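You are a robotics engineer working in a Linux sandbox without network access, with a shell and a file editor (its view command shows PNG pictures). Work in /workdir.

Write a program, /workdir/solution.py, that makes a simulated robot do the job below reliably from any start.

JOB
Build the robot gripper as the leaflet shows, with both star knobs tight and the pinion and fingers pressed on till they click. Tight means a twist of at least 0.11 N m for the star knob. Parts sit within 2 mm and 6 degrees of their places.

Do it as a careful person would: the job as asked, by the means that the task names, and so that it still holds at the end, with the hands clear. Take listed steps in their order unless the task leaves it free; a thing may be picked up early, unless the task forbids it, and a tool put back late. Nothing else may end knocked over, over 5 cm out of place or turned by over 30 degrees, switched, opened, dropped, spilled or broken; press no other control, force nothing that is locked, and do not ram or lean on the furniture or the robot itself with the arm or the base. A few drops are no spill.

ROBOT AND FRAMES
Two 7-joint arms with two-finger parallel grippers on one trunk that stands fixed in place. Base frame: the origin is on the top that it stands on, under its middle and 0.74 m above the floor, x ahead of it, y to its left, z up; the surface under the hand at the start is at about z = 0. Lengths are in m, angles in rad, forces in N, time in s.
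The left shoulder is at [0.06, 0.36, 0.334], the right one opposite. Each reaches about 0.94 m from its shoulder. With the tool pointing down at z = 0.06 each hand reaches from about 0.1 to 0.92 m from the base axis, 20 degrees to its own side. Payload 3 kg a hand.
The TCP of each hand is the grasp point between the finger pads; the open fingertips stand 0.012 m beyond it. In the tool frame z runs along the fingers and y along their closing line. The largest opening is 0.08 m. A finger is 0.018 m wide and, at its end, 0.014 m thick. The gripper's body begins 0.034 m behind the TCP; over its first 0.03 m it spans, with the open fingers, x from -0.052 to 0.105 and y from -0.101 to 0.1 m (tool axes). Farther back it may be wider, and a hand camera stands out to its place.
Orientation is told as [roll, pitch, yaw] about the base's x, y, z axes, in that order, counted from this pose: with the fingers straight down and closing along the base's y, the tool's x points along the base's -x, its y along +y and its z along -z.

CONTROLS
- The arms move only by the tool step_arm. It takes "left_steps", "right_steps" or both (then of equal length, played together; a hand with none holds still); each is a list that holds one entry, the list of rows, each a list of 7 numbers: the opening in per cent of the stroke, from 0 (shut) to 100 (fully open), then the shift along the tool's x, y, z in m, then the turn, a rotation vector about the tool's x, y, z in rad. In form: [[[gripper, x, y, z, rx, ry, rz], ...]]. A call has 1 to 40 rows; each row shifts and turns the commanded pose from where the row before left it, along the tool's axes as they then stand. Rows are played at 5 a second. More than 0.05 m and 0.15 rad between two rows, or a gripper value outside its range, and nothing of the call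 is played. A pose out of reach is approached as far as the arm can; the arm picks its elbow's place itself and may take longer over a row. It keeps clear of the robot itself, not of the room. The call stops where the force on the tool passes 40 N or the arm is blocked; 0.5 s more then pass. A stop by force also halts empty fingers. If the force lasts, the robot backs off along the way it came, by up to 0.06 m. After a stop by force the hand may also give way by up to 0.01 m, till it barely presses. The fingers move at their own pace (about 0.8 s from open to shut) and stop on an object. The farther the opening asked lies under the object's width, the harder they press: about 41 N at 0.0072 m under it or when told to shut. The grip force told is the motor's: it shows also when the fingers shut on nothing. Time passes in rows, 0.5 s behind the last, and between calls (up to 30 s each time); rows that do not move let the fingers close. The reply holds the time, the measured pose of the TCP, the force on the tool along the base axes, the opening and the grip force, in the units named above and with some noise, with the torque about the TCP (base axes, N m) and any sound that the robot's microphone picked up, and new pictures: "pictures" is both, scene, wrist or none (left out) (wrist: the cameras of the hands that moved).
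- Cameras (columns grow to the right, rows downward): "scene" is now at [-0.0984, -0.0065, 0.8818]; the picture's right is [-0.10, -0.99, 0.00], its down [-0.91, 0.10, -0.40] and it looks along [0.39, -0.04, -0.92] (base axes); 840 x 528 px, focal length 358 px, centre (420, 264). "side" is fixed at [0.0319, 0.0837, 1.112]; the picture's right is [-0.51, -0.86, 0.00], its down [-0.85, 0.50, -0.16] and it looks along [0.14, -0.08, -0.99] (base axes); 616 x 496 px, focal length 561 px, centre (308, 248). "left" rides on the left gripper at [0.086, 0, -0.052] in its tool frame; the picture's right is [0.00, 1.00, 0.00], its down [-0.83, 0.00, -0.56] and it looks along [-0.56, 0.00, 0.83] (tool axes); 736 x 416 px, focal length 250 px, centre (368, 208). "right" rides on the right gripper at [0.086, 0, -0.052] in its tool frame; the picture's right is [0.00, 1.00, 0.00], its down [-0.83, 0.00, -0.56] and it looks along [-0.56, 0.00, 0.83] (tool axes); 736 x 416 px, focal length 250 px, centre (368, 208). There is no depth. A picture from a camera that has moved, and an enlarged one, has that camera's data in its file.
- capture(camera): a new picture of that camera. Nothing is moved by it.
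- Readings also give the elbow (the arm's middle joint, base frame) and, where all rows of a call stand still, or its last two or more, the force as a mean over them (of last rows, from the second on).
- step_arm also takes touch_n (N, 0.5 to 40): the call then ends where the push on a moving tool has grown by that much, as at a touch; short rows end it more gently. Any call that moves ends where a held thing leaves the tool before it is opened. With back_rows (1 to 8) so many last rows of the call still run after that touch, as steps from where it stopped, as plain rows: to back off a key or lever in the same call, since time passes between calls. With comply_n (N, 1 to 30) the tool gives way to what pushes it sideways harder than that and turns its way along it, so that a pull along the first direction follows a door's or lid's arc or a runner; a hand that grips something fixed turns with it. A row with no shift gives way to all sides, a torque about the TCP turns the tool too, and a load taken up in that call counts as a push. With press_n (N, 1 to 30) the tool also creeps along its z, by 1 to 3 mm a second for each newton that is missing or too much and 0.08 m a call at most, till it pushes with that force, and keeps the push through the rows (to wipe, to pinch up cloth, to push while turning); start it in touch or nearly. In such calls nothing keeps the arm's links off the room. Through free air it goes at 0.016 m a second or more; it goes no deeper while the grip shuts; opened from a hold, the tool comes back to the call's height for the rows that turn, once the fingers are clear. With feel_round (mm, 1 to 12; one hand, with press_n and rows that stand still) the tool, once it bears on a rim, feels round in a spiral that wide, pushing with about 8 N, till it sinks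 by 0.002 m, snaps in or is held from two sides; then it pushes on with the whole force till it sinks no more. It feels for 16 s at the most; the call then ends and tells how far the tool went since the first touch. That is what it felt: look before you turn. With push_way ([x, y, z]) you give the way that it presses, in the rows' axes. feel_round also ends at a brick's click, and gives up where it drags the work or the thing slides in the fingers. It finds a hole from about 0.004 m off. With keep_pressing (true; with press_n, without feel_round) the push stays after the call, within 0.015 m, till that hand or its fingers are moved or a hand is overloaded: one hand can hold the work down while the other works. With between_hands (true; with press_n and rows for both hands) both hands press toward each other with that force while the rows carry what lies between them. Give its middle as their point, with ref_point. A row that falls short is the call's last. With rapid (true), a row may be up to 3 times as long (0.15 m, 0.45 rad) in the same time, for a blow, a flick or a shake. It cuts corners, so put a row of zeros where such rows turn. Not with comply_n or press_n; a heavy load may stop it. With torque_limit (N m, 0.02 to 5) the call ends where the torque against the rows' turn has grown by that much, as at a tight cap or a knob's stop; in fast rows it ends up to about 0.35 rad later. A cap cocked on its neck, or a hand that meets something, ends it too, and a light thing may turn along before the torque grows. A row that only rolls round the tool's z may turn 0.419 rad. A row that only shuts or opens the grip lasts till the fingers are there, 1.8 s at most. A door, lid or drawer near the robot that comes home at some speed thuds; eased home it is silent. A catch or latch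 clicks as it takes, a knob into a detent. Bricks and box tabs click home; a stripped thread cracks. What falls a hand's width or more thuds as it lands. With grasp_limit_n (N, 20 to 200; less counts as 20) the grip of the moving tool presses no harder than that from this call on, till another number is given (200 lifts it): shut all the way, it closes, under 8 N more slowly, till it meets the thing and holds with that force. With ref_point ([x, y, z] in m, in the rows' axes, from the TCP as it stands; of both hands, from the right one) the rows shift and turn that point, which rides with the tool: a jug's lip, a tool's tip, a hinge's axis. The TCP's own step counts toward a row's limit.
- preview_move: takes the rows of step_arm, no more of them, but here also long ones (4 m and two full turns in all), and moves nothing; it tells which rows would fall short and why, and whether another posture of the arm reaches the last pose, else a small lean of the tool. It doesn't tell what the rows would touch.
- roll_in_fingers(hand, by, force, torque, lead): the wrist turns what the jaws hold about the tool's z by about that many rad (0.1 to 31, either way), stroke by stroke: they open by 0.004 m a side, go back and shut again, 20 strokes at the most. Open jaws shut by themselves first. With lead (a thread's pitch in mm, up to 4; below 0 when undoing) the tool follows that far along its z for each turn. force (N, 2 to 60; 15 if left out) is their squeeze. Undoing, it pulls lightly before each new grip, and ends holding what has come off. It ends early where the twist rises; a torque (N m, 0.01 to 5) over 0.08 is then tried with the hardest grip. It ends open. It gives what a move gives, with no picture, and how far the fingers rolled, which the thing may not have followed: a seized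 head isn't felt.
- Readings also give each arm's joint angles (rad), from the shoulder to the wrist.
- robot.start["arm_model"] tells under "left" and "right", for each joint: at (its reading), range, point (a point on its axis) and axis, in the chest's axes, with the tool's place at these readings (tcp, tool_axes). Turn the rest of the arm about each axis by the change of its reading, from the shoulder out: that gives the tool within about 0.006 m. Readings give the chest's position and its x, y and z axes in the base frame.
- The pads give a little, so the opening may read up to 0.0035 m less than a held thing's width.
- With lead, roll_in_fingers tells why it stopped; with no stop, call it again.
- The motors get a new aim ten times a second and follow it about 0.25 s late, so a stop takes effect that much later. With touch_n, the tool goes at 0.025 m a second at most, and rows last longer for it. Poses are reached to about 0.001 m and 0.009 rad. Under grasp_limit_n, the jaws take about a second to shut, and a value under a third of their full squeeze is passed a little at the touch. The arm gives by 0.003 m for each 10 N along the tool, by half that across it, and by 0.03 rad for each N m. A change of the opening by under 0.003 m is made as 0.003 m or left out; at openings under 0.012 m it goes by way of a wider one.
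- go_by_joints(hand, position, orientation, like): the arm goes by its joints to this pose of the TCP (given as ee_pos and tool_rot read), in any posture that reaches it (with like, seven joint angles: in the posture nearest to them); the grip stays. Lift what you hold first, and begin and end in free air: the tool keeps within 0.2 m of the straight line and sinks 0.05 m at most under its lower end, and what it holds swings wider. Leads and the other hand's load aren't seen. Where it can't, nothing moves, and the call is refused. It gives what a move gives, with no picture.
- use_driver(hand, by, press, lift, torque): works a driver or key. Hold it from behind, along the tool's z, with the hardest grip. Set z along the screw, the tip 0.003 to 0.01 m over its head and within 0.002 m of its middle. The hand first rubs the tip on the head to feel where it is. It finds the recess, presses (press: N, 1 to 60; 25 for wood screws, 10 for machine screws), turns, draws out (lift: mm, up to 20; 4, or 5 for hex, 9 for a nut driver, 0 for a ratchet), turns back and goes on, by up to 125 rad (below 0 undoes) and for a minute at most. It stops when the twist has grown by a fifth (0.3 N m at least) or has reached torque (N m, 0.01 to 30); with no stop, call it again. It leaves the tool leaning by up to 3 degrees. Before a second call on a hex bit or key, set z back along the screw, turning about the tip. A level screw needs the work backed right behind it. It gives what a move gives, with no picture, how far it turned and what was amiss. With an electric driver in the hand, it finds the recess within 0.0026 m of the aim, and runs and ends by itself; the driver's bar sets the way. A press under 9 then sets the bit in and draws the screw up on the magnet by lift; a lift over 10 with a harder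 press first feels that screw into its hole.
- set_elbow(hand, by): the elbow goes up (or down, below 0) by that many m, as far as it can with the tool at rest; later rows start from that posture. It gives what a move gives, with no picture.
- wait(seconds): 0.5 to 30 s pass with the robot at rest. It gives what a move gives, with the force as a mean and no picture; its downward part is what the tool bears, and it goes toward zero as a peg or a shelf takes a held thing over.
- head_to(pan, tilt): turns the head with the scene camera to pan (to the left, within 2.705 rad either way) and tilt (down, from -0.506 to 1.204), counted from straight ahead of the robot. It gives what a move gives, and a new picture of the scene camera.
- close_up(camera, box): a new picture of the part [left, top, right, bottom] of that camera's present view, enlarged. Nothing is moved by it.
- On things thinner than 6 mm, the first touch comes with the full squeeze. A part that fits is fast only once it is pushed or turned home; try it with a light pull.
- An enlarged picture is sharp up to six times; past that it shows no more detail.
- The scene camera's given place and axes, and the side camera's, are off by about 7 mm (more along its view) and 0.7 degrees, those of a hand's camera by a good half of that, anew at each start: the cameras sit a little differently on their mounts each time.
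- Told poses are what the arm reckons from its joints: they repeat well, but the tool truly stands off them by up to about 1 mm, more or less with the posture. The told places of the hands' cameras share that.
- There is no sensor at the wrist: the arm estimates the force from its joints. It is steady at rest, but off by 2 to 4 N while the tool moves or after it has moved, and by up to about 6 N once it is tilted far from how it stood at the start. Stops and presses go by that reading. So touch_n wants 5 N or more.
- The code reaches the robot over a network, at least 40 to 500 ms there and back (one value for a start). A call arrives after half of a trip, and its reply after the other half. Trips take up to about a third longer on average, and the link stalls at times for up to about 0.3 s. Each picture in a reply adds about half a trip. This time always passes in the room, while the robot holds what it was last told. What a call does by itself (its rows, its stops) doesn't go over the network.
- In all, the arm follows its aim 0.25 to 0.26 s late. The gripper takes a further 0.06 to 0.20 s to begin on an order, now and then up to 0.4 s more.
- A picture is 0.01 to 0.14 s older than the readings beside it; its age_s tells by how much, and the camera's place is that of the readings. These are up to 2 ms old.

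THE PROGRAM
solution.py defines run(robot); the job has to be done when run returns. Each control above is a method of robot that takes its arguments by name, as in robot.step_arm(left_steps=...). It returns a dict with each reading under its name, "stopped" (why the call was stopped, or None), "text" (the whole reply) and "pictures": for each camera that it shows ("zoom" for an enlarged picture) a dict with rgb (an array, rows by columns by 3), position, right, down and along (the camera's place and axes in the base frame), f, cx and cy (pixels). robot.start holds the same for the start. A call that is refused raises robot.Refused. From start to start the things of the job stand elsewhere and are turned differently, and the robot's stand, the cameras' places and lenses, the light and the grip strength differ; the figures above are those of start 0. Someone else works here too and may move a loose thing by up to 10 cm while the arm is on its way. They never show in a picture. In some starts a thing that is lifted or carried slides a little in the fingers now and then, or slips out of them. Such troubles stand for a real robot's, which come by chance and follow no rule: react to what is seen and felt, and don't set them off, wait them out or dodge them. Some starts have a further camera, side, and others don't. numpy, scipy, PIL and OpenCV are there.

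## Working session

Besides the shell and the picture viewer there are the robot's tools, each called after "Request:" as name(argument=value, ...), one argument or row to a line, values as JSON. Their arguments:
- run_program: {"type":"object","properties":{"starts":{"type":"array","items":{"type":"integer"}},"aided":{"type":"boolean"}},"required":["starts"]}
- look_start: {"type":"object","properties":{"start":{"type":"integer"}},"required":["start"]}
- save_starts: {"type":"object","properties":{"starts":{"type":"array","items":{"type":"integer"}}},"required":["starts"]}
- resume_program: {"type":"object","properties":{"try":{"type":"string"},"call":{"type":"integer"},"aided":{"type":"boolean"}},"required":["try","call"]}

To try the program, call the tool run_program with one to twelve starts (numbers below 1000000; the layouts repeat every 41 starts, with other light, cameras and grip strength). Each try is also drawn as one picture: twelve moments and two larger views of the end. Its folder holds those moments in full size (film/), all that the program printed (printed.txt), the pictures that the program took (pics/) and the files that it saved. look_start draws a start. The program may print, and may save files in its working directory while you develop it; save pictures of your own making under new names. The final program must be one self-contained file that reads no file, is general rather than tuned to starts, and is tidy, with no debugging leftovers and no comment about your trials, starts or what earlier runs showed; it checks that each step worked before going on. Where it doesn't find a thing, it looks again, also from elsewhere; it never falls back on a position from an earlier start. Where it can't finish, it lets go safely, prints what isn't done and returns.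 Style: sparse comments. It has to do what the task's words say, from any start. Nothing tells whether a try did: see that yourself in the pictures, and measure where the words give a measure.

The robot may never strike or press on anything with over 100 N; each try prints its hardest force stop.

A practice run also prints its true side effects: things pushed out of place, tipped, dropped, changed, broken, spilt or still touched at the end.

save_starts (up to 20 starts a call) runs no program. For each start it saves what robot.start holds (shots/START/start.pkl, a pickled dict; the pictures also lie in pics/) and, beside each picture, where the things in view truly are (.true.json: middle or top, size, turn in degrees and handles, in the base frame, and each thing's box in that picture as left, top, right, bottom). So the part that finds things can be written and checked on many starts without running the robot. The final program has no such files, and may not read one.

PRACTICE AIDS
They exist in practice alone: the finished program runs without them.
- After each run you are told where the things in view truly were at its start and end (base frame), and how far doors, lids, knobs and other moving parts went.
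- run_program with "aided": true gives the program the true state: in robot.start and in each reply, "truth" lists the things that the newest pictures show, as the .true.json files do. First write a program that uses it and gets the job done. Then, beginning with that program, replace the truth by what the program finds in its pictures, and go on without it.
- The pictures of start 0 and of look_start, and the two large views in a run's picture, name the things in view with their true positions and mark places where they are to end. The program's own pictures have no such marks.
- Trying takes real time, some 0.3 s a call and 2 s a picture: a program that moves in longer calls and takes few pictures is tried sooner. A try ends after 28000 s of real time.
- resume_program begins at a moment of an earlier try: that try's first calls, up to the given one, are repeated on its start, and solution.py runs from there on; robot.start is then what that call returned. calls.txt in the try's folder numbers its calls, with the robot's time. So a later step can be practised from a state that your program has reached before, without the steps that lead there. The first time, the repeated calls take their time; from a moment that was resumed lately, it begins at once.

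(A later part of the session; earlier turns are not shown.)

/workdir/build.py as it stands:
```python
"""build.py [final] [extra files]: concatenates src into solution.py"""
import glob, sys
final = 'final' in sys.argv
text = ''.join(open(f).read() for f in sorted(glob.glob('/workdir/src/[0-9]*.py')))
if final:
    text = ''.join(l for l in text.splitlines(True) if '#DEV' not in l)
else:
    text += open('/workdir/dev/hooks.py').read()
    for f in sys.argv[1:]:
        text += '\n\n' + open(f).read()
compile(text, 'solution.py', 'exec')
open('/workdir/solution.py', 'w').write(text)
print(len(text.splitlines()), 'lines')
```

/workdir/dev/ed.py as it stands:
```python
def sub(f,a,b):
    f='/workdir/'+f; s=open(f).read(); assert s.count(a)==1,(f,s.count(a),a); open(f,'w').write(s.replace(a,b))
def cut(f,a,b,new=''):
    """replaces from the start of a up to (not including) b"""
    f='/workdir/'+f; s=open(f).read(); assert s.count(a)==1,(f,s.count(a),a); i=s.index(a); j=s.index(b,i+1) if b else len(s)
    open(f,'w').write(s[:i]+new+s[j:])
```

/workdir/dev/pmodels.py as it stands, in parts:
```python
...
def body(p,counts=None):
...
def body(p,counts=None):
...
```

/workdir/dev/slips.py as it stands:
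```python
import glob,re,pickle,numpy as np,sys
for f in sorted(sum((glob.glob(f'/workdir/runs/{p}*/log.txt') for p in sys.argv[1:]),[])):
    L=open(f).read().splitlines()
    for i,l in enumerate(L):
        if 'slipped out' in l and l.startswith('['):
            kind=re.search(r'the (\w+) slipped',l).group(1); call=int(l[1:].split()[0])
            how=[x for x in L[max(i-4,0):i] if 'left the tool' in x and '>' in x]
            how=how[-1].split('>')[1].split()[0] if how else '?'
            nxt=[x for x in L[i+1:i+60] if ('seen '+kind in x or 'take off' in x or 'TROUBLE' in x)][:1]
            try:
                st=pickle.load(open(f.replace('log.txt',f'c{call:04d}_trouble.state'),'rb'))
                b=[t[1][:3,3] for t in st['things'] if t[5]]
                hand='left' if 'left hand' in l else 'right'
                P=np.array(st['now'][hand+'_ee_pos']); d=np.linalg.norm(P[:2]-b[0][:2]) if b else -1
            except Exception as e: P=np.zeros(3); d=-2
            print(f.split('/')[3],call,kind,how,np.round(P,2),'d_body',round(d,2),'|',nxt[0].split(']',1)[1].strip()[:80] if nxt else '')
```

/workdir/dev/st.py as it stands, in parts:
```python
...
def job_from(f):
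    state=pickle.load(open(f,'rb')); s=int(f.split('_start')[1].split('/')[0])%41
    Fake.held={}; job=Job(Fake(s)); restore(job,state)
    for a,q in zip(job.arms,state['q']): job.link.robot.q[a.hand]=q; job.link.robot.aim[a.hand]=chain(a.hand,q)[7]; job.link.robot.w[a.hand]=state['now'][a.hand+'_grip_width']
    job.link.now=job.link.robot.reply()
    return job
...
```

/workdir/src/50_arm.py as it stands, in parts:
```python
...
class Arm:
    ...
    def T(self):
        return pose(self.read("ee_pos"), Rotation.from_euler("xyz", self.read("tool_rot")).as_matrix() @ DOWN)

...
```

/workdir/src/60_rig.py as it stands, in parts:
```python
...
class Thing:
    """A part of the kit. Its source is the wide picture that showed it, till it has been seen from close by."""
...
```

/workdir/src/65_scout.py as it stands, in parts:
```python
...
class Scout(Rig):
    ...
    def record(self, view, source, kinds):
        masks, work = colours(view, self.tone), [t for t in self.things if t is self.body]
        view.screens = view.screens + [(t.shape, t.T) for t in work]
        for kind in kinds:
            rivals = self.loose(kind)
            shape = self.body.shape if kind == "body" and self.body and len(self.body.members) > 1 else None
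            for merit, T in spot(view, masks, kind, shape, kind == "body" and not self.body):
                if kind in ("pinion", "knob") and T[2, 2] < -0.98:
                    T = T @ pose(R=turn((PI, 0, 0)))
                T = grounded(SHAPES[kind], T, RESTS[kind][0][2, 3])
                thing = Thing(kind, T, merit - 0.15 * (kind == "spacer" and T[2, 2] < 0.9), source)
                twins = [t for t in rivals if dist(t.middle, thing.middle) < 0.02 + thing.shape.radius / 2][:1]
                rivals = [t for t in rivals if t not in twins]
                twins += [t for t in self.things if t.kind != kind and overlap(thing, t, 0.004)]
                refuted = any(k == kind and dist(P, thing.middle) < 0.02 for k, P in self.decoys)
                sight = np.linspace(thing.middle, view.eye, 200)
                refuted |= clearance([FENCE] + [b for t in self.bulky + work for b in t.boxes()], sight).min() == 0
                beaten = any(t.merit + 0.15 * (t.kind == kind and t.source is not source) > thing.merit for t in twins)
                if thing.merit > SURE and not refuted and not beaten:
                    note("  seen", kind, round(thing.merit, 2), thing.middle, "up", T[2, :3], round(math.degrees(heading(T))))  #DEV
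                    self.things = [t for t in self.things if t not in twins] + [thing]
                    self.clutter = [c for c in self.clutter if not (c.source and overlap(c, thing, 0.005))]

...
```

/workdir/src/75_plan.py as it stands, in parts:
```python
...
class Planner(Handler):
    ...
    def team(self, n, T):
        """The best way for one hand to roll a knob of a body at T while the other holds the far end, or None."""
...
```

```bash
cd /workdir; cat src/25_find.py
```

```text
# ---------------------------------------------------------------- finding things by colour and outline

PAINT = {"body": "grey pale", "servo": "grey", "pinion": "yellow", "rack": "blue", "spacer": "grey", "cover": "green",
         "knob": "grey", "finger": "orange", "tip": "red"}


def tints(view):
    L = np.log(cv2.GaussianBlur(view.rgb.astype(np.float32), (0, 0), 1.0) + 6)
    return np.dstack([L[..., 0] - L[..., 1], L[..., 2] - L[..., 1], L.mean(2)])


def table_tone(view):
    """The tint of the table between the arms."""
    P = np.array(list(itertools.product(np.linspace(0.15, 0.35, 30), np.linspace(-0.2, 0.2, 30), [0])))
    return np.median(sample(tints(view), view.project(P)), 0)


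def sample(image, uv):
    h, w = image.shape[:2]
    return image[np.clip(uv[..., 1] + 0.5, 0, h - 1).astype(int), np.clip(uv[..., 0] + 0.5, 0, w - 1).astype(int)]


def colours(view, tone):
    """Masks of the colours in a picture, judged against the table."""
    F = tints(view)
    some = F[::4, ::4].reshape(-1, 3)
    for radius in (0.08, 0.05, 0.04):
        near = some[np.linalg.norm(some[:, :2] - tone[:2], axis=1) < radius]
        tone = np.median(near, 0) if len(near) > 500 else tone
    u, v, light = np.moveaxis(F - tone, 2, 0)
    wood = (np.hypot(u - 0.01, v + 0.01) < 0.075) & (light > -1.0)
    card = ~wood & (v < -0.04) & (v > -0.4) & (u > 0.04) & (u < 0.26)
    grey = (v > 0.09) & (u > -0.35) & (u < 0.6 * v - 0.06) | (light < -1.2) & (np.abs(u) < 0.3)
    return {"wood": wood, "card": card, "brown": wood | card, "dark": light < -0.7, "dim": light < -0.1,
            "odd": (np.hypot(u, v) > 0.15) | (light < -1.0), "grey": grey, "pale": grey & (light > -0.5),
            "yellow": (v < -0.55) & (u < 0.25) & (u > -0.2), "orange": (v < -0.4) & (u > 0.25),
            "red": (u > 0.65) & (v > -0.25), "green": (u < -0.5) & (v < 0.15), "blue": (u < -0.32) & (v > 0.45),
            "purple": (u > 0.1) & (v > 0.8)}


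def disc(radius):
    return cv2.getStructuringElement(cv2.MORPH_ELLIPSE, (2 * round(radius) + 1,) * 2)


def silhouette(view, shape, T, size, corner=0, k=1.0):
    mask = np.zeros(size, np.uint8)
    for lump in shape.lumps:
        uv = np.clip((view.project(put(T, lump)) - corner + 0.5) * k - 0.5, -4000, 4000)
        cv2.fillConvexPoly(mask, cv2.convexHull(np.round(uv * 16).astype(np.int32)), 1, cv2.LINE_8, 4)
    return mask


def islands(view, mask, wood, least, most, shore):
    """The patches of the mask that lie on the table and whose area is in that range, with their places."""
    px = float(view.scale(view.ground(view.size / 2)))
    mask = cv2.morphologyEx(mask.astype(np.uint8), cv2.MORPH_CLOSE, disc(min(1.5 * MM * px, 10)))
    _, labels, stats, middles = cv2.connectedComponentsWithStats(mask)
    for n, (area, middle) in enumerate(zip(stats[1:, 4], middles[1:]), 1):
        P = view.ground(middle, 0.01)
        px = float(view.scale(P))
        if least < area / px ** 2 < most and -0.08 < P[0] < 0.72 and dist(P, view.eye) < 1.3:
            patch = (labels == n).astype(np.uint8)
            inner, outer = (cv2.dilate(patch, np.ones((2 * round(r * px) + 1,) * 2)) for r in (0.004, 0.009))
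            if wood[outer > inner].sum() > shore * (outer > inner).sum():
                yield patch, P


def guesses(view, patch, P, shape, ways, spins):
    """(overlap, index of the resting way, pose) for the poses whose outline best covers the patch."""
    px = float(view.scale(P))
    k = min(1.0, 24 / (shape.radius * px))
    pad = round(2.6 * shape.radius * px)
    x, y, w, h = cv2.boundingRect(patch)
    field = cv2.resize(np.pad(patch[y:y + h, x:x + w], pad).astype(np.float32), None, fx=k, fy=k,
                       interpolation=cv2.INTER_AREA)
    found = []
    for n, rest in enumerate(ways):
        period = 2 * PI / (spins if abs(rest[2, 2]) > 0.999 else 1)
        for yaw in np.arange(0, period - 0.01, PI / 12):
            T = pose(R=rz(yaw)) @ rest
            middle = put(T, shape.middle)
            T[:3, 3] += view.ground(view.project(P), middle[2]) - middle
            corner = view.project(P) - pad / 2
            stamp = silhouette(view, shape, T, (round(pad * k),) * 2, corner, k).astype(np.float32)
            _, common, _, place = cv2.minMaxLoc(cv2.GaussianBlur(cv2.matchTemplate(field, stamp, cv2.TM_CCORR), (3, 3), 0))
            shift = np.array(place) / k + [x - pad, y - pad] - corner
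            T[:3, 3] += view.ground(view.project(P) + shift, middle[2]) - put(T, shape.middle)
            found.append((common / (field.sum() + stamp.sum() - common), n, T))
    return sorted(found, key=lambda g: -g[0])


def slide(view, shape, T, reach, spin, sink=0.0003, keep=3):
    """Fits a thing that lies on the table; a wheel on its rim may have rolled by any angle."""
    frame = pose(put(T, shape.middle))
    L = inv(frame) @ T
    rolls = np.arange(6) * PI / 3 / shape.lobes if shape.lobes and abs(T[2, 2]) < 0.5 else [0]
    found, quality = max((locate(view, merged([(shape, L @ at(yaw=roll))]), frame, (reach, reach, 0, 0, 0, spin),
                                 (0.01, 0.01, sink, 0, 0, 2 * spin), max(0.5 * MM, reach / 12), keep) for roll in rolls),
                         key=lambda fit: fit[1])
    return found @ L, quality


def triangulate(steep, low, shape, T, spin):
    """Betters a pose found in a steep view by a second view from low down."""
    frame = pose(put(T, shape.middle))
    L = inv(frame) @ T
    shape = merged([(shape, L)])
    near, quality = locate(low, shape, frame, (0.002, 0.002, 0, 0, 0, 0), (0.003, 0.003, 0, 0, 0, spin))
    if quality < 0.15:
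        return T, quality
    found = [Match(steep, shape, frame, 0.2 * MM), Match(low, shape, near, 0.2 * MM)]
    x = solve(lambda y: np.concatenate([m.errors(nudge(frame, y)) for m in found]),
              np.concatenate([m.weight / m.weight.sum() * 20 for m in found]), np.zeros(6),
              (0.01, 0.01, 0.001, 0, 0, spin), 0.002)
    note("  low", round(quality, 2), mm(offset(frame, near)), "joint", mm(x))  #DEV
    return nudge(frame, x) @ L, quality


def spot(view, masks, kind, shape=None, upright=False):
    """(merit, pose) for each part of that kind in the picture, the best first."""
    paints = [masks[paint] for paint in PAINT[kind].split()] if shape is None else [~masks["wood"]]
    ways = RESTS[kind][:1] if upright or shape else RESTS[kind]
    shape = shape or SHAPES[kind]
    sizes = np.sort(shape.high - shape.low)
    # Bare metal mirrors the table, so a spacer's patch shows only a bit of it.
    shiny = kind == "spacer"
    limits = (sizes[0] * sizes[1] * (0.08 if shiny else 0.4), sizes[1] * sizes[2] * (1.5 if shiny else 4.5),
              0.65 if shiny else 0.35)
    found = []
    for patch, P in (island for mask in paints for island in islands(view, mask, masks["wood"], *limits)):
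        dark, dim = (masks[shade][patch > 0].mean() for shade in ("dark", "dim"))
        if {"servo": dark < 0.45, "knob": dim < 0.6, "spacer": dark > 0.45}.get(kind):
            continue
        options = guesses(view, patch, P, shape, ways, 48 if shiny else SPINS.get(kind, 1))
        tried, fits = [], []
        for overlap, n, T in options:
            angles = [dist(offset(T, S)[3:]) for m, S in tried if m == n]
            if shiny:
                skip = any(not 0.3 < a < PI - 0.3 for a in angles)
            else:
                skip = overlap < max(0.45, options[0][0] - 0.15) or len(angles) == 3 or min(angles, default=1) < 0.3
            if not skip:
                tried.append((n, T))
                spin = 0.3 * n if shiny else min(0.2, 1.2 * PI / SPINS.get(kind, 1))
                T, quality = slide(view, shape, T, 0.007 if shiny else 0.002 + shape.radius / 20, spin, keep=2)
                fits.append((quality * view.share(shape, T) * (1 if shiny else min(1, overlap / 0.8)) * (1 if n else 1.1), T))
                note("      guess", kind, np.round(P[:2], 3), n, round(float(overlap), 2), round(quality, 2)) if VERBOSE else None  #DEV
        found += sorted(fits, key=lambda f: -f[0])[:1]
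    found.sort(key=lambda f: -f[0])
    middles = [put(T, shape.middle) for _, T in found]
    return [f for k, f in enumerate(found) if all(dist(middles[k], P) > 0.008 for P in middles[:k])]


def paint(masks, kind):
    """Where a picture has a part's own colour."""
    dark = {"servo": masks["dark"] & ~masks["brown"] | masks["purple"], "knob": masks["grey"] & masks["dim"]}
    return dark.get(kind, masks[PAINT[kind]])


def strays(view, masks, kind, known):
    """The pixels of each patch of a part's colour that these (shape, pose) don't account for."""
    mask, px = paint(masks, kind).astype(np.uint8), float(view.scale(view.ground(view.size / 2, 0.05)))
    mask = cv2.morphologyEx(mask, cv2.MORPH_CLOSE, disc(MM * px))
    for shape, T in known:
        mask[cv2.dilate(silhouette(view, shape, T, mask.shape), disc(MM * px)) > 0] = 0
    count, labels = cv2.connectedComponents(cv2.morphologyEx(mask, cv2.MORPH_OPEN, disc(2 * MM * px)))
    patches = [np.argwhere(labels == n)[::5, ::-1] for n in range(1, count)]
    return [uv for uv in patches if 80 * MM ** 2 < 5 * len(uv) / px ** 2 < 5 * SHAPES[kind].radius ** 2
            and (kind != "servo" or sample(masks["purple"], uv).mean() > 0.03)]


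def far_edge(view, masks):
    """How far ahead the table ends and the wall begins."""
    xs, found = np.arange(0.4, 1.0, 0.004), []
    for y in np.arange(-0.5, 0.61, 0.025):
        uv = view.project(np.c_[xs, y + 0 * xs, 0 * xs])
        wood, grey = sample(masks["wood"], uv), sample(masks["grey"], uv)
        found += [xs[k] for k in range(3, len(xs) - 8) if wood[k - 3:k].all() and grey[k + 1:k + 8].all()][-1:]
    found = np.array(found)
    agreed = [x for x in found if (np.abs(found - x) < 0.015).sum() > 5]
    return np.median(found[np.abs(found - max(agreed)) < 0.03]) if agreed else 0.6


def pairs(a, b, across, n):
    """Points on both sides of the line from a to b."""
    return np.stack([np.linspace(a, b, n) + s * np.array(across) for s in (-1, 1)], 1)


def leaflet_marks(d):
    lines = [pairs((0, -200, 0), (0, 200, 0), (-d, 0, 0), 40)]
    lines += [pairs((4, s * 210, 11), (30, s * 210, 82), (0, s * d, 0), 5) for s in (1, -1)]
    face = pairs((8, -200, 22), (8, 200, 22), (0, 0, 0), 20)
    return [(np.vstack(lines), "grey", "wood", 1.0), (face, "wood", "wood", -1.0)]


def carton_marks(d):
    ring = np.stack([lathe(27, 0, [(54.5 + s * d, 140)], 24)[0] for s in (-1, 1)], 1)
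    foot = [pairs((-95, s * 105, 0), (95, s * 105, 0), (0, s * d, 0), 10) for s in (1, -1)]
    foot += [pairs((-105, -95, 0), (-105, 95, 0), (-d, 0, 0), 10)]
    return [(ring, "orange", "brown", 1.0), (np.vstack(foot), "card", "wood", 0.5)]


def probe(view, masks, marks, middle, reach, step):
    """The score and (x, y, heading) of the best place within reach for a thing whose colour changes at the marks."""
    xs, ys, yaws = (c + np.linspace(-r, r, 2 * math.ceil(r / s) + 1) for c, r, s in zip(middle, reach, step))
    places = np.array(list(itertools.product(xs, ys, [0])))
    scores = np.zeros((len(yaws), len(places)))
    for score, yaw in zip(scores, yaws):
        for points, inner, outer, weight in marks:
            uv = view.project(places[:, None, None] + points * MM @ rz(yaw).T)
            hit = sample(masks[inner], uv[:, :, 0]) & sample(masks[outer], uv[:, :, 1]) & view.shows(uv).all(2)
            score += weight * hit.mean(1)
    k, n = np.nonzero(scores > scores.max() - 0.012)
    return scores.max(), np.median(np.c_[places[n, :2], yaws[k]], 0)


class Bulky:
    """A leaflet on its stand, or the stack of cartons."""

    def __init__(self, kind, place):
        self.kind, self.T, self.source = kind, pose((*place[:2], 0), rz(place[2])), None
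        self.marks = leaflet_marks if kind == "leaflet" else carton_marks

    def boxes(self):
        if self.kind == "carton":
            return [box(self.T, -112, 112, -112, 112, 0, 140)]
        return [box(self.T @ pose(R=turn((0, 0.35, 0))), 0, 60, -210, 210, 0, 282), box(self.T, 97, 193, -210, 210, 0, 265)]

    def refit(self, view, masks):
        score, place = probe(view, masks, self.marks(3), (*self.T[:2, 3], heading(self.T)), (0.02, 0.02, 0.06),
                             (0.002, 0.004, 0.01))
        note("  refit", self.kind, round(score, 2), mm(place - (*self.T[:2, 3], heading(self.T))))  #DEV
        if score > 0.15:
            self.T, self.source = pose((*place[:2], 0), rz(place[2])), view


def bulky_things(view, masks):
    """(score, thing) for the leaflets and cartons in a wide picture."""
    found = []
    for kind, marks, step in (("leaflet", leaflet_marks, (0.01, 0.02, 0.05)), ("carton", carton_marks, (0.015, 0.015, 0.1))):
        for y in np.arange(-1.0, 1.1, 0.25):
            score, place = probe(view, masks, marks(9), (0.47, y, 0), (0.16, 0.13, 0.2), step)
            if score > 0.35:
                found.append((score, Bulky(kind, place)))
    return found
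```

```bash
cd /workdir; grep -h "identify" runs/03[1-7]_*/log.txt | python -c "
import sys,re
import collections
lo=[]
for l in sys.stdin:
    m=re.match(r'\[(\d+) t\d+\] identify (\w+) \w+ \[(.*?)\] \[(.*?)\] up \[(.*?)\]',l.replace('np.float64(','').replace(')',''))
    if not m: continue
    f=[float(x) for x in m.group(3).split(',')]
    if m.group(2)!='body' and 0.2<max(f)<0.42: lo.append((m.group(2),max(f),f,m.group(4),m.group(5)))
for x in sorted(lo): print(x)
" | cut -c1-160 | head -70
```

```text
('cover', 0.34, [0.28, 0.34], '-13.6  -0.3 -13.2', '0. 0. 1.')
('cover', 0.35, [0.35, 0.34], ' 1.3 -3.  -0.3', '0. 0. 1.')
('knob', 0.21, [0.21, 0.19], ' 3.  -1.4 -0. ', '0.    1.    0.002')
('knob', 0.24, [0.22, 0.24], '-4.2 -2.4 -2.6', '-0.  0. -1.')
('knob', 0.27, [0.27], '13.1 -8.1  0.1', '0. 0. 1.')
('knob', 0.35, [0.35, 0.3], '-1.3 -1.3  0. ', '0.    1.    0.002')
('knob', 0.38, [0.22, 0.38], '-1.3 -0.5 -0.1', '-0.  0. -1.')
('knob', 0.38, [0.3, 0.38], ' 1.9  1.2 -0. ', '0.    1.    0.002')
('knob', 0.38, [0.38, 0.28], ' 1.8  0.7 -0. ', '0.    1.    0.002')
('knob', 0.39, [0.35, 0.39], '-2.5  1.8  0. ', '0.    1.    0.002')
('knob', 0.39, [0.37, 0.39], ' 1.8 -2.2  0. ', '0.    1.    0.002')
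('knob', 0.39, [0.39, 0.39, 0.08], '0.5 2.2 0. ', '0.    1.    0.002')
('knob', 0.41, [0.41], '-0.7 -1.5 -0.2', '-0. -0.  1.')
('rack', 0.21, [0.2, 0.21], '-3.6  4.5  9.4', '0. 0. 1.')
('rack', 0.27, [0.27, 0.22], '10.6 -1.7 -0.1', '0. 0. 1.')
('rack', 0.3, [0.27, 0.3], '-14.   12.6  -0.2', '0. 1. 0.')
('rack', 0.31, [0.31, 0.29], '-2.6 -4.4 -0. ', '0. 1. 0.')
('rack', 0.32, [0.28, 0.32], '-21.6   6.7 -28.7', ' 0.289  0.    -0.957')
('rack', 0.37, [0.37, 0.27], '-5.3 -1.8  0.2', '0. 1. 0.')
('servo', 0.39, [0.37, 0.39], '-1.2  0.6 -0.5', ' 0. -1.  0.')
('servo', 0.4, [0.4, 0.4], ' 0.5 -0.9 -0.5', ' 0. -1.  0.')
('servo', 0.41, [0.41, 0.37, 0.41], '-0.3 -1.6 -0.3', '0. 0. 1.')
('spacer', 0.27, [0.11, 0.27], ' 45.2 -17.2  -2.8', '0.998 0.065 0.   ')
('spacer', 0.29, [0.11, 0.29], ' -6.9 -46.2  -3.8', '0.998 0.065 0.   ')
('spacer', 0.29, [0.11, 0.29, 0.18], '-71.5  71.1  -2.8', '0.998 0.065 0.   ')
```

```bash
cd /workdir; python - <<'E'
import sys; sys.path.insert(0,'dev')
from ed import *
sub('src/25_find.py', '''        found += sorted(fits, key=lambda f: -f[0])[:1]
''', '''        for merit, T in sorted(fits, key=lambda f: -f[0])[:1]:
            found.append((merit - 0.15 * (shiny and T[2, 2] < 0.9), T))
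''')
sub('src/65_scout.py', '''Thing(kind, T, merit - 0.15 * (kind == "spacer" and T[2, 2] < 0.9), source)''', '''Thing(kind, T, merit, source)''')
E
python build.py; grep -h "held \|slid" runs/037_start278/log.txt runs/037_start254/log.txt runs/037_start259/log.txt| cut -c1-150
```

```text
2585 lines
[54 t108]   held servo 0.33 0.35 0.1 [ 0.3  0.  -0.2  0.6 -1.1  2.2] w 0.0192
[73 t135]   held pinion 0.59 0.68 0.1 [ 1.2  0.  -0.8 -0.4  0.7  0.3] w 0.025
[108 t195]   held rack 0.32 0.56 0.3 [ 0.5 -0.1  0.1  0.  -6.9  2.2] w 0.0065
[148 t266]   held rack 0.46 0.6 0.1 [ 0.   0.   0.   0.1 -4.5 -2.4] w 0.0065
[169 t298]   held spacer 0.76 0.82 0.1 [ 0.6  0.  -0.4 -0.3  2.6 -0. ] w 0.011
[187 t329]   held spacer 0.23 0.8 1.7 [0.5 0.  1.6 0.2 1.7 0. ] w 0.0105
[187 t329] TROUBLE Trouble('the spacer slid in the jaws') 
[205 t355]   held spacer 0.23 0.81 2.7 [ 1.  -0.   2.4 -0.3  0.6 -0. ] w 0.0107
[205 t355] TROUBLE Trouble('the spacer slid in the jaws') 
[223 t381]   held spacer 0.71 0.79 0.1 [ 1.1 -0.  -0.7 -0.1  2.  -0. ] w 0.011
[242 t409]   held cover 0.47 0.56 0.9 [ 1.2  0.1 -0.1  0.  -5.5 -1.6] w 0.0555
[242 t409] TROUBLE Trouble('the cover slid in the jaws') 
[260 t437]   held cover 0.46 0.52 0.9 [ 1.1  0.1  0.   0.1 -5.9 -2.7] w 0.055
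[260 t437] TROUBLE Trouble('the cover slid in the jaws') 
[278 t465]   held cover 0.42 0.53 0.2 [-0.2  0.1  0.2  0.2 -5.8 -1.9] w 0.055
[295 t494]   held knob 0.59 0.59 0.0 [-0.   0.   0.  -0.1  1.2 -0. ] w 0.0185
[459 t1019]   held knob 0.47 0.48 0.1 [ 0.7  0.  -0.4 -0.1  5.7 -0.1] w 0.0185
[584 t1444]   held finger 0.67 0.73 0.1 [-0.1  0.   0.  -0.6  8.6 -2. ] w 0.014
[619 t1512]   held finger 0.71 0.8 0.1 [-0.1  0.   0.1 -2.7  4.8  4.1] w 0.014
[641 t1549]   held tip 0.65 0.76 0.1 [ 0.4  0.1 -0.3  0.2  3.5  1. ] w 0.02
[663 t1588]   held tip 0.57 0.81 0.1 [ 0.9  0.  -0.5  0.2  2.1 -0.8] w 0.014
[65 t137]   held servo 0.36 0.42 0.4 [ 0.7 -0.1 -1.2  0.5 10.6  3.3] w 0.0192
[83 t162]   held pinion 0.71 0.72 0.0 [ 0.1 -0.  -0.1  0.2  5.   0.1] w 0.0252
[104 t195]   held rack 0.46 0.6 0.2 [-0.2 -0.   0.4 -1.  16.2  2.3] w 0.0065
[128 t243]   held rack 0.4 0.63 0.3 [ 1.1 -0.1 -0.5  1.8 -0.2  3.4] w 0.0065
[128 t243] TROUBLE Trouble('the rack slid in the jaws') 
[131 t248]       > go_by_joints {'hand': 'left'} heard: thud | stopped (left hand): the held thing left the tool; the commanded pose is now the measur
[131 t248]    swing left [ 0.03  0.1  -0.85 -2.64 -0.02  2.91  1.86] miss 0.018 0.5 stopped (left hand): the held thing left the tool; the commanded p
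[153 t284]   held rack 0.55 0.62 0.1 [ 0.1  0.   0.  -0.9  7.9 -2.1] w 0.0065
[172 t314]   held spacer 0.75 0.86 0.1 [ 0.9 -0.1 -0.6 -0.1  2.6 -0. ] w 0.0112
[190 t342]   held spacer 0.77 0.85 0.1 [ 0.9 -0.  -0.6  0.3  3.  -0.1] w 0.0111
[210 t373]   held cover 0.5 0.6 0.9 [ 1.4 -0.  -0.3  1.2 -2.8 -0.2] w 0.0554
[210 t373] TROUBLE Trouble('the cover slid in the jaws') 
[229 t400]   held cover 0.52 0.58 0.1 [-0.1  0.1  0.1  2.7 -3.7  0.1] w 0.0551
[246 t434]   held knob 0.5 0.52 0.1 [ 0.2  0.  -0.2  0.3  7.8 -0.3] w 0.0186
[338 t830]   held knob 0.46 0.48 0.1 [ 0.3  0.  -0.2  0.3  4.3  0.8] w 0.0185
[443 t1232]   held finger 0.66 0.84 0.1 [ 0.2  0.  -0.2 -0.2  3.3 -1.3] w 0.014
[494 t1331]   held finger 0.8 0.82 0.0 [-0.  -0.  -0.   1.1 -2.4  2.4] w 0.014
[515 t1367]   held tip 0.75 0.78 0.0 [-0.1  0.   0.1  0.2  4.7 -0.5] w 0.0202
[536 t1401]   held tip 0.68 0.82 0.1 [ 0.4 -0.1 -0.3 -0.1  2.2  0.4] w 0.0202
[78 t161]   held servo 0.4 0.45 0.3 [ 0.3  0.1 -0.5  0.8  8.9 -3.2] w 0.0192
[96 t188]   held pinion 0.74 0.75 0.0 [-0.  -0.   0.   0.8  3.1  0.2] w 0.0248
[119 t223]   held rack 0.45 0.62 0.1 [-0.5 -0.1  0.4 -0.7 -3.  -1.1] w 0.0063
[153 t277]   held rack 0.59 0.61 0.2 [-0.2  0.   0.6 -0.4  9.5 -1.5] w 0.0063
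[171 t305]   held spacer 0.71 0.83 0.1 [ 1.1  0.  -0.6  0.3  7.3 -0.1] w 0.0109
[197 t345]   held spacer 0.37 0.78 0.3 [ 1.2  0.  -0.5  0.3  8.6 -0.1] w 0.0109
[197 t345] TROUBLE Trouble('the spacer slid in the jaws') 
[215 t372]   held spacer 0.74 0.77 0.1 [ 0.3  0.  -0.2  0.2  6.4 -0. ] w 0.0109
[234 t401]   held cover 0.6 0.62 0.1 [ 0.   0.1 -0.   3.9  0.   0.5] w 0.0553
[251 t427]   held knob 0.53 0.55 0.0 [-0.1 -0.   0.   0.4  6.5 -0.9] w 0.0185
[367 t841]   held knob 0.44 0.47 0.1 [ 0.1  0.  -0.1 -0.4  3.7  6.5] w 0.0185
[475 t1256]   held finger 0.57 0.71 0.2 [ 0.  -0.1  0.1  0.6 -4.4 15. ] w 0.014
[511 t1326]   held finger 0.75 0.86 0.1 [-0.  -0.  -0.1  2.8  6.2  2.7] w 0.014
[537 t1368]   held tip 0.77 0.81 0.0 [-0.1  0.   0.   1.1  3.6  0.3] w 0.0147
[575 t1428]   held tip 0.73 0.86 0.1 [ 0.3  0.  -0.2  0.6  4.2  2.2] w 0.0206
```

```bash
cd /workdir; for r in 037_start214 037_start256; do echo == $r; grep -h "site\|shift\|TROUBLE\|put \|^.*## " runs/$r/log.txt | cut -c1-170 | head -50; done; for r in runs/03[167]_*; do echo $r $(grep -c "shift body" $r/log.txt) $(grep "site \|together\|shift body" $r/log.txt | sed 's/np.float64//g; s/shift body [0-9 ]*\[.*/SB/; s/ t[0-9]*\]/]/; s/\(\.[0-9][0-9]\)[0-9]*/\1/g; s/TROUBLE.*/KNOB/' | tr -s ' ' | tr '\n' ' ' | cut -c1-200); done
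```

```text
== 037_start214
[0 t0] ## finding the kit
[27 t55] site [0.243 0.012 0.031] -1.37 5.6
[27 t55]   shift body 270 206 31 [np.float64(4.6), np.float64(5.0), np.float64(7.6), np.float64(7.8), np.float64(7.1)]
[38 t114]   put body [-0.  -0.2 -1.3 -0.2 -3.  -2.3] height 1.3 [-1.2  1.6 -2.1]
[40 t117] site [0.24  0.06  0.031] -1.57 2.7046731437976677
[52 t138] ## fitting a servo
[74 t183] ## fitting a pinion
[99 t229] ## fitting a rack
[117 t260] ## fitting a rack
[136 t293] ## fitting a spacer
[143 t305] TROUBLE Trouble("the jaws didn't get hold of the spacer") 
[149 t311] TROUBLE Lost("the spacer isn't where it was") 
[173 t353] ## fitting a spacer
[195 t392] ## fitting a cover
[213 t425] ## fitting a knob
[233 t462] ## tightening a knob
[299 t802] ## fitting a knob
[320 t839] ## tightening a knob
[320 t839]   shift body 270 278 5 [np.float64(3.7), np.float64(3.2), np.float64(3.4), np.float64(3.6), np.float64(3.9)]
[331 t871]   put body [ 0.2  0.  -0.4 -1.5 -2.  -0. ] height 0.4 [ 0.4  0.1 -1.5]
[333 t874] TROUBLE Trouble("the hands didn't get to the knob together") 
[410 t1253] ## fitting a finger
[410 t1253]   shift finger 298 403 4 [np.float64(4.1), np.float64(4.2), np.float64(4.2), np.float64(4.7), np.float64(4.4)]
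[425 t1295]   put finger [-0.4 -0.1  0.4  3.6 -1.1  0.3] height -0.5 [ 0.  -0.5  1.4]
[449 t1338] ## fitting a finger
[449 t1338]   shift finger 298 401 3 [np.float64(3.0), np.float64(2.8), np.float64(2.8), np.float64(3.0), np.float64(2.8)]
[460 t1369]   put finger [ 0.   0.2  0.2 -1.9 -4.1  0.5] height -0.1 [0.5 2.1 1.1]
[483 t1409] ## fitting a tip
[504 t1444] ## fitting a tip
== 037_start256
[0 t0] ## finding the kit
[26 t50] site [ 0.36  -0.069  0.031] 2.08 1.7365542163612597
[38 t80] ## fitting a servo
[46 t96] TROUBLE Lost('the servo slipped out of the left hand') 
[56 t109]   shift servo 92 224 5 [np.float64(16.0), np.float64(15.3), np.float64(15.3), np.float64(15.3), np.float64(19.4)]
[67 t141]   put servo [-0.8 -0.2  0.3 -0.4  1.5 -3.6] height -0.3 [-1.7 -0.3  1.8]
[69 t143]   shift servo 92 550 5 [np.float64(4.3), np.float64(4.2), np.float64(4.2), np.float64(4.3), np.float64(4.4)]
[76 t162] TROUBLE Lost('the servo slipped out of the left hand') 
[82 t167]   shift servo 92 544 5 [np.float64(4.3), np.float64(4.2), np.float64(4.3), np.float64(4.3), np.float64(4.4)]
[94 t202]   put servo [ 1.2  0.1 -1.5 -1.4 -2.6  0. ] height 1.8 [-1.   0.9  1.8]
[109 t228] TROUBLE Lost('the servo slipped out of the right hand') 
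[115 t232]   shift servo 92 503 4 [np.float64(3.2), np.float64(3.3), np.float64(3.3), np.float64(4.3), np.float64(4.2)]
[118 t244]   shift servo 92 503 4 [np.float64(3.2), np.float64(3.3), np.float64(4.2), np.float64(4.3), np.float64(3.3)]
[129 t269]   put servo [ 0.4 -0.1 -0.1 -1.8 -2.7  2.3] height 0.4 [-2.1  0.8  2. ]
[153 t304] ## fitting a pinion
[186 t360] ## fitting a rack
[210 t400] ## fitting a rack
[233 t440] ## fitting a spacer
[239 t451] TROUBLE Trouble("the jaws didn't get hold of the spacer") 
[262 t487] ## fitting a spacer
[262 t487]   shift spacer 91 0 0 []
[262 t487]   shift body 270 287 4 [np.float64(1.8), np.float64(3.0), np.float64(1.8), np.float64(6.9), np.float64(2.0)]
[273 t516]   put body [  0.1  -0.3 -18.1   7.4  -5.7   0.5] height 18.1 [-1.  -0.5 -2. ]
[273 t516] TROUBLE Trouble('something is in the way under the body') 
[278 t527]   put body [-0.  -0.1 -1.6  6.4  0.3 -5.1] height 1.6 [-0.3  0.1 -0.3]
[280 t529]   shift spacer 91 242 6 [np.float64(17.2), np.float64(17.4), np.float64(17.6), np.float64(17.3), np.float64(17.8)]
[283 t535] TROUBLE Lost("the spacer isn't where it was") 
[307 t569] ## fitting a cover
[326 t599] ## fitting a knob
[350 t642] ## tightening a knob
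[350 t642]   shift body 270 287 2 [np.float64(2.1), np.float64(2.1), np.float64(2.3), np.float64(3.8), np.float64(3.9)]
[364 t679]   put body [ 0.4 -0.6 -0.4 -2.7 -4.7  5. ] height 0.4 [ 0.5  0.1 -2. ]
[366 t681] TROUBLE Trouble("the hands didn't get to the knob together") 
[436 t1017] ## fitting a knob
[436 t1017]   shift knob 160 158 5 [np.float64(6.3), np.float64(6.3), np.float64(6.3), np.float64(6.5), np.float64(6.3)]
[455 t1065] TROUBLE Lost('the knob slipped out of the right hand') 
[465 t1078]   shift knob 141 466 5 [np.float64(5.1), np.float64(5.1), np.float64(5.1), np.float64(4.8), np.float64(5.2)]
[468 t1092]   shift knob 163 443 5 [np.float64(20.0), np.float64(19.5), np.float64(21.2), np.float64(19.2), np.float64(18.7)]
[481 t1130]   put knob [-0.3 -0.2 -0.7  0.6  1.9  2.3] height 0.2 [-2.1 -0.2  2.3]
[483 t1132]   shift knob 141 370 5 [np.float64(4.5), np.float64(4.4), np.float64(4.5), np.float64(4.8), np.float64(4.6)]
[487 t1143]   shift knob 141 461 4 [np.float64(4.3), np.float64(4.3), np.float64(4.3), np.float64(4.3), np.float64(4.4)]
[499 t1183]   put knob [-0.8  0.4  1.2 -2.1 -3.1 -3.1] height -1.4 [-0.8 -0.1  0.4]
[503 t1188]   shift knob 163 495 4 [np.float64(18.8), np.float64(20.6), np.float64(20.6), np.float64(18.9), np.float64(18.3)]
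[513 t1222]   put knob [-0.8  0.2 -0.4  5.6  2.2 -0.9] height -0.3 [-1.  -0.8  7.3]
[515 t1225]   shift knob 141 400 5 [np.float64(4.8), np.float64(5.0), np.float64(4.9), np.float64(5.3), np.float64(5.1)]
[519 t1235]   shift knob 141 490 2 [np.float64(4.4), np.float64(4.4), np.float64(4.4), np.float64(4.4), np.float64(4.4)]
[522 t1250]   shift knob 141 395 5 [np.float64(5.1), np.float64(4.9), np.float64(5.2), np.float64(5.5), np.float64(5.3)]
[534 t1285]   put knob [-1.3  0.6  1.1 -3.   2.5 -4.1] height -1.7 [-1.2 -0.5  0.5]
[548 t1309] TROUBLE Trouble('the knob slid in the jaws') 
[553 t1320]   put knob [ 0.5 -0.5 -1.7 -1.7 -3.3 -1. ] height 1.7 [-1.7 -2.1  1.7]
runs/031_start43 1 [32] site [ 0.28 -0.50 0.03 ] 2.32 None [32] SB [46] site [ 0.42 -0.08 0.03] 2.09 2.14
runs/031_start45 1 [28] site [0.15 0.00 0.03] -2.36 None [28] SB [42] site [0.26 0. 0.03] -1.57 1.78
runs/031_start47 1 [27] site [ 0.34 -0.15 0.03] 1.94 2.17 [234] SB [249] KNOB
runs/031_start48 1 [32] site [ 0.24 -0.28 0.03] -0.07 None [32] SB [52] site [0.28 0.08 0.03] 1.57 2.50
runs/031_start52 1 [35] site [0.24 0.24 0.03] -1.5 None [35] SB [52] site [0.38 0.12 0.03] 1.57 0.64
runs/031_start53 1 [26] site [ 0.24 -0.06 0.03] -2.86 5.6 [26] SB [39] site [ 0.34 -0.08 0.03] 1.57 1.53
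runs/031_start62 3 [32] site [ 0.24 -0.19 0.03] 1.51 None [32] SB [48] site [0.2 0.12 0.03] 1.57 5.6 [48] SB [300] SB [314] KNOB
runs/031_start64 1 [28] site [ 0.31 -0.09 0.03] -0.16 5.6 [28] SB [41] site [ 0.32 -0.08 0.03] -0.52 2.06
runs/031_start65 2 [34] site [0.14 0.16 0.03] -2.3 None [34] SB [48] site [0.42 0.2 0.03] 1.57 0.97 [263] SB
runs/031_start71 0 [24] site [ 0.33 -0.08 0.03] -1.57 1.51
runs/031_start81 1 [37] site [ 0.19 -0.14 0.03] -0.21 5.6 [37] SB [52] site [0.36 0.08 0.03] 1.57 1.08
runs/031_start85 1 [26] site [0.30 0.12 0.03] -1.09 5.6 [26] SB [39] site [0.32 0.14 0.03] -1.57 2.64
runs/036_start200 0
runs/036_start201 2 [28] site [ 0.27 -0.09 0.03] -1.83 5.6 [28] SB [41] site [ 0.24 -0.04 0.03] -1.57 2.76 [249] SB [262] KNOB
runs/036_start202 1 [39] site [ 0.10 -0.16 0.03] 1.26 None [39] SB [55] site [0.24 0.06 0.03] 1.57 2.71
runs/036_start203 1 [28] site [ 0.31 -0.10 0.03] 1.48 5.6 [28] SB [41] site [ 0.28 -0.06 0.03] 1.57 1.67
runs/036_start204 1 [36] site [ 0.19 -0.14 0.03] -0.21 5.6 [36] SB [54] site [0.38 0.1 0.02] 1.54 0.79
runs/036_start210 1 [25] site [0.39 0.09 0.03] 0.17 5.6 [25] SB [38] site [0.36 0.06 0.03] 1.57 1.06
runs/036_start214 2 [27] site [0.24 0.01 0.03] -1.38 5.6 [27] SB [40] site [0.24 0.06 0.03] -1.57 2.70 [220] SB [235] KNOB
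runs/036_start222 1 [34] site [ 0.26 -0.42 0.03] -1.19 None [34] SB [56] site [0.3 0.02 0.03] -1.57 1.67
runs/036_start231 1 [36] site [0.23 0.21 0.03 ] 1.49 None [36] SB [53] site [0.34 0.06 0.03] 1.57 0.97
runs/036_start233 2 [27] site [0.30 0.15 0.03] 1.28 5.6 [27] SB [331] SB [347] KNOB
runs/036_start236 1 [28] site [ 0.37 -0.03 0.03] 2.68 5.6 [28] SB [41] site [0.3 0.02 0.03] 1.57 1.30
runs/036_start239 1 [28] site [ 0.30 -0.00 0.03] -3.0 5.6 [28] SB [41] site [ 0.32 -0.02 0.03] 1.57 1.09
runs/037_start200 2 [31] site [0.27 0.21 0.03] -1.55 5.6 [31] SB [67] site [0.26 0.12 0.03] -1.57 5.6 [67] SB [80] site [0.42 0.24 0.03] -1.57 0.74
runs/037_start214 2 [27] site [0.24 0.01 0.03] -1.37 5.6 [27] SB [40] site [0.24 0.06 0.03] -1.57 2.70 [320] SB [333] KNOB
runs/037_start231 1 [36] site [0.23 0.21 0.03] 1.5 None [36] SB [55] site [0.34 0.06 0.03] -1.57 0.94
runs/037_start246 0 [27] site [ 0.39 -0.11 0.03] -2.03 1.97
runs/037_start247 1 [29] site [ 0.41 -0.10 0.03] 3.05 None [29] SB [43] site [0.34 0. 0.03] 1.57 0.78
runs/037_start254 1 [28] site [0.28 0.03 0.03] 0.19 5.6 [28] SB [41] site [0.26 0.04 0.03] 1.57 1.93
runs/037_start256 2 [26] site [ 0.36 -0.06 0.03] 2.08 1.73 [262] SB [350] SB [366] KNOB
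runs/037_start259 1 [38] site [0.12 0.17 0.03] -0.06 None [38] SB [53] site [0.38 0.16 0.03] -1.57 0.71
runs/037_start260 1 [39] site [ 0.25 -0.27 0.03] -2.02 None [39] SB [57] site [ 0.32 -0.02 0.03] 2.62 1.82
runs/037_start261 2 [28] site [ 0.13 -0.06 0.03] -2.93 None [28] SB [41] site [ 0.2 -0.12 0.03] -1.57 5.6 [41] SB [54] site [0.4 0.2 0.03] -1.57 0.56
runs/037_start278 0 [28] site [0.36 0.17 0.03] 0.9 1.66
runs/037_start279 2 [34] site [0.09 0.11 0.03] -1.7 None [34] SB [50] site [0.3 0.22 0.03] 0.0 5.6 [50] SB [62] site [0.34 0.26 0.03] 1.05 1.81
```

```bash
cd /workdir; sed -n 1,30p dev/st.py; for r in 037_start214 036_start201 031_start47 036_start233 031_start62 037_start256; do echo $r; ls runs/$r | grep state | grep -i tight; done
```

```text
from diag import *
src=open('/workdir/dev/hooks.py').read()
exec(src[src.index('def restore'):src.index('STATE = None')])
def job_from(f):
    state=pickle.load(open(f,'rb')); s=int(f.split('_start')[1].split('/')[0])%41
    Fake.held={}; job=Job(Fake(s)); restore(job,state)
    for a,q in zip(job.arms,state['q']): job.link.robot.q[a.hand]=q; job.link.robot.aim[a.hand]=chain(a.hand,q)[7]; job.link.robot.w[a.hand]=state['now'][a.hand+'_grip_width']
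    job.link.now=job.link.robot.reply()
    return job
def plan_picture(job,out,s=None):
    k=900; im=np.full((int(0.9*k),int(1.6*k),3),255,np.uint8)
    px=lambda P: np.c_[(0.75-P[:,1])*k,(0.75-P[:,0])*k].astype(np.int32)
    def poly(boxes,col,name=None):
        for T,h in boxes:
            C=put(T,np.array(list(itertools.product(*[(-a,a) for a in h]))))
            cv2.polylines(im,[cv2.convexHull(px(C))],True,col,1)
        if name: cv2.putText(im,name,tuple(px(C[:1])[0].tolist()),0,0.4,col,1)
    poly(MAST,(0,0,0))
    for h in HANDS:
        for b in BASE_BALLS[h]: cv2.circle(im,tuple(px(b[None,:3])[0].tolist()),int(b[3]*k),(150,150,150),1)
    for t in job.everything(): poly(t.boxes(),(0,0,255) if t.kind=='clutter' else (255,0,0) if t in job.bulky else (0,130,0),t.kind+(f"{t.size[2]*1000:.0f}" if t.kind=='clutter' else f"{t.merit:.1f}" if getattr(t,'merit',1)<1 else ''))
    cv2.imwrite(out,im)
def explain(job,kind):
    for t in job.loose(kind):
        for a in job.arms:
            print(kind,np.round(t.middle,3),a.hand,[why(job,a,t,lifted(G,max(MM-pad_height(G,g.width),0)),g.width) for g in FITS[kind].grips for k in range(0,SPINS.get(kind,1),max(SPINS.get(kind,1)//6,1)) for G in [t.T@at(yaw=2*PI*k/SPINS.get(kind,1))@g.T]])
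            from collections import Counter
            print('   regrips',Counter(why(job,a,t,lifted(G,max(MM-pad_height(G,g.width),0)),g.width) for g in regrips(kind,t.T) for k in range(SPINS.get(kind,1) if kind=='cover' else 1) for G in [t.T@at(yaw=PI*k)@g.T]).most_common(8))
if __name__=='__main__':
    job=job_from(sys.argv[1]); plan_picture(job,sys.argv[3] if len(sys.argv)>3 else '/workdir/v/p.png'); explain(job,sys.argv[2])
037_start214
036_start201
031_start47
036_start233
031_start62
037_start256
```

```bash
cd /workdir; ls runs/037_start214 | grep state | tr '\n' ' '; cat > dev/t60.py <<'E'
from st import *
import glob
for r, call in (("037_start214",320),("036_start214",220),("036_start201",249),("031_start47",234),("036_start233",331),("031_start62",300),("037_start256",350)):
    fs=[f for f in glob.glob(f'/workdir/runs/{r}/c{call:04d}*.state')]
    if not fs: print(r,'none'); continue
    try: job=job_from(fs[0])
    except Exception as e: print(r, repr(e)); continue
    n=len(job.body.members)-1
    out=[]
    for A in (2.8,10):
        g['AWKWARD']=A
        t=job.team(n,job.body.T)
        out.append(t and (round(t.cost,2), t.arm.hand, np.round(t.q,1).tolist(), np.round(t.holder_q,1).tolist()))
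    print(r,n,np.round(job.body.middle,3),out)
E
cd dev; timeout 500 python t60.py 2>&1 | cut -c1-300
```

```text
c0000_kit.state c0052_servo.state c0074_pinion.state c0099_rack.state c0117_rack.state c0136_spacer.state c0143_trouble.state c0149_trouble.state c0173_spacer.state c0195_cover.state c0213_knob.state c0233_knob.state c0299_knob.state c0320_knob.state c0333_trouble.state c0410_finger.state c0449_finger.state c0483_tip.state c0504_tip.state 037_start214 9 [0.234 0.059 0.034] [None, (np.float64(3.76), 'left', [0.1, -0.9, -1.4, -2.9, -1.2, 2.2, -2.4], [-0.8, 1.1, 0.9, -2.8, 2.1, 2.5, 0.0])]
036_start214 none
036_start201 8 [ 0.242 -0.041  0.035] [None, None]
031_start47 8 [ 0.351 -0.15   0.034] [None, None]
036_start233 8 [0.304 0.158 0.035] [None, (3.51, 'left', [0.5, -0.9, -1.3, -2.9, -1.2, 2.2, 0.4], [-0.6, 1.3, 1.2, -2.6, -2.6, 2.4, 2.0])]
031_start62 8 [0.201 0.119 0.034] [None, None]
037_start256 8 [0.278 0.1   0.035] [None, (np.float64(2.9), 'left', [-0.5, -0.3, -0.2, -3.0, -0.1, 2.7, 0.2], [-0.5, 0.9, 1.3, -2.7, -2.3, 2.4, 2.5])]
```

```bash
cd /workdir; python dev/slips.py 03 | grep -v "^034\|^035" | awk '{print $3}' | sort | uniq -c; python dev/slips.py 03 | grep " body " | cut -c1-200; for k in body servo pinion rack spacer cover knob finger tip; do echo $k $(cat runs/03[012367]_*/log.txt | grep -c "  shut $k"); done
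```

```text
      3 body
     14 finger
      5 knob
      6 rack
      7 servo
      1 spacer
032_start55 48 body step_arm [ 0.28 -0.2   0.08] d_body -1 | seen body 0.54 [ 0.257 -0.259  0.029] up [0. 0. 1.] -116
032_start55 78 body step_arm [ 0.32 -0.02  0.1 ] d_body -1 | seen body 0.57 [ 0.32  -0.021  0.029] up [0. 0. 1.] -30
034_start105 36 body go_by_joints [0.36 0.16 0.1 ] d_body -1 | seen body 0.61 [0.363 0.16  0.029] up [0. 0. 1.] -90
034_start126 36 body step_arm [0.32 0.1  0.1 ] d_body -1 | seen body 0.6 [0.314 0.121 0.029] up [0. 0. 1.] -50
034_start79 41 body step_arm [ 0.1  -0.17  0.11] d_body -1 | seen body 0.34 [ 0.054 -0.157  0.029] up [0. 0. 1.] -97
036_start204 48 body step_arm [0.38 0.1  0.07] d_body -1 | seen body 0.63 [0.386 0.1   0.029] up [0. 0. 1.] 89
body 68
servo 94
pinion 64
rack 151
spacer 122
cover 63
knob 135
finger 253
tip 113
```

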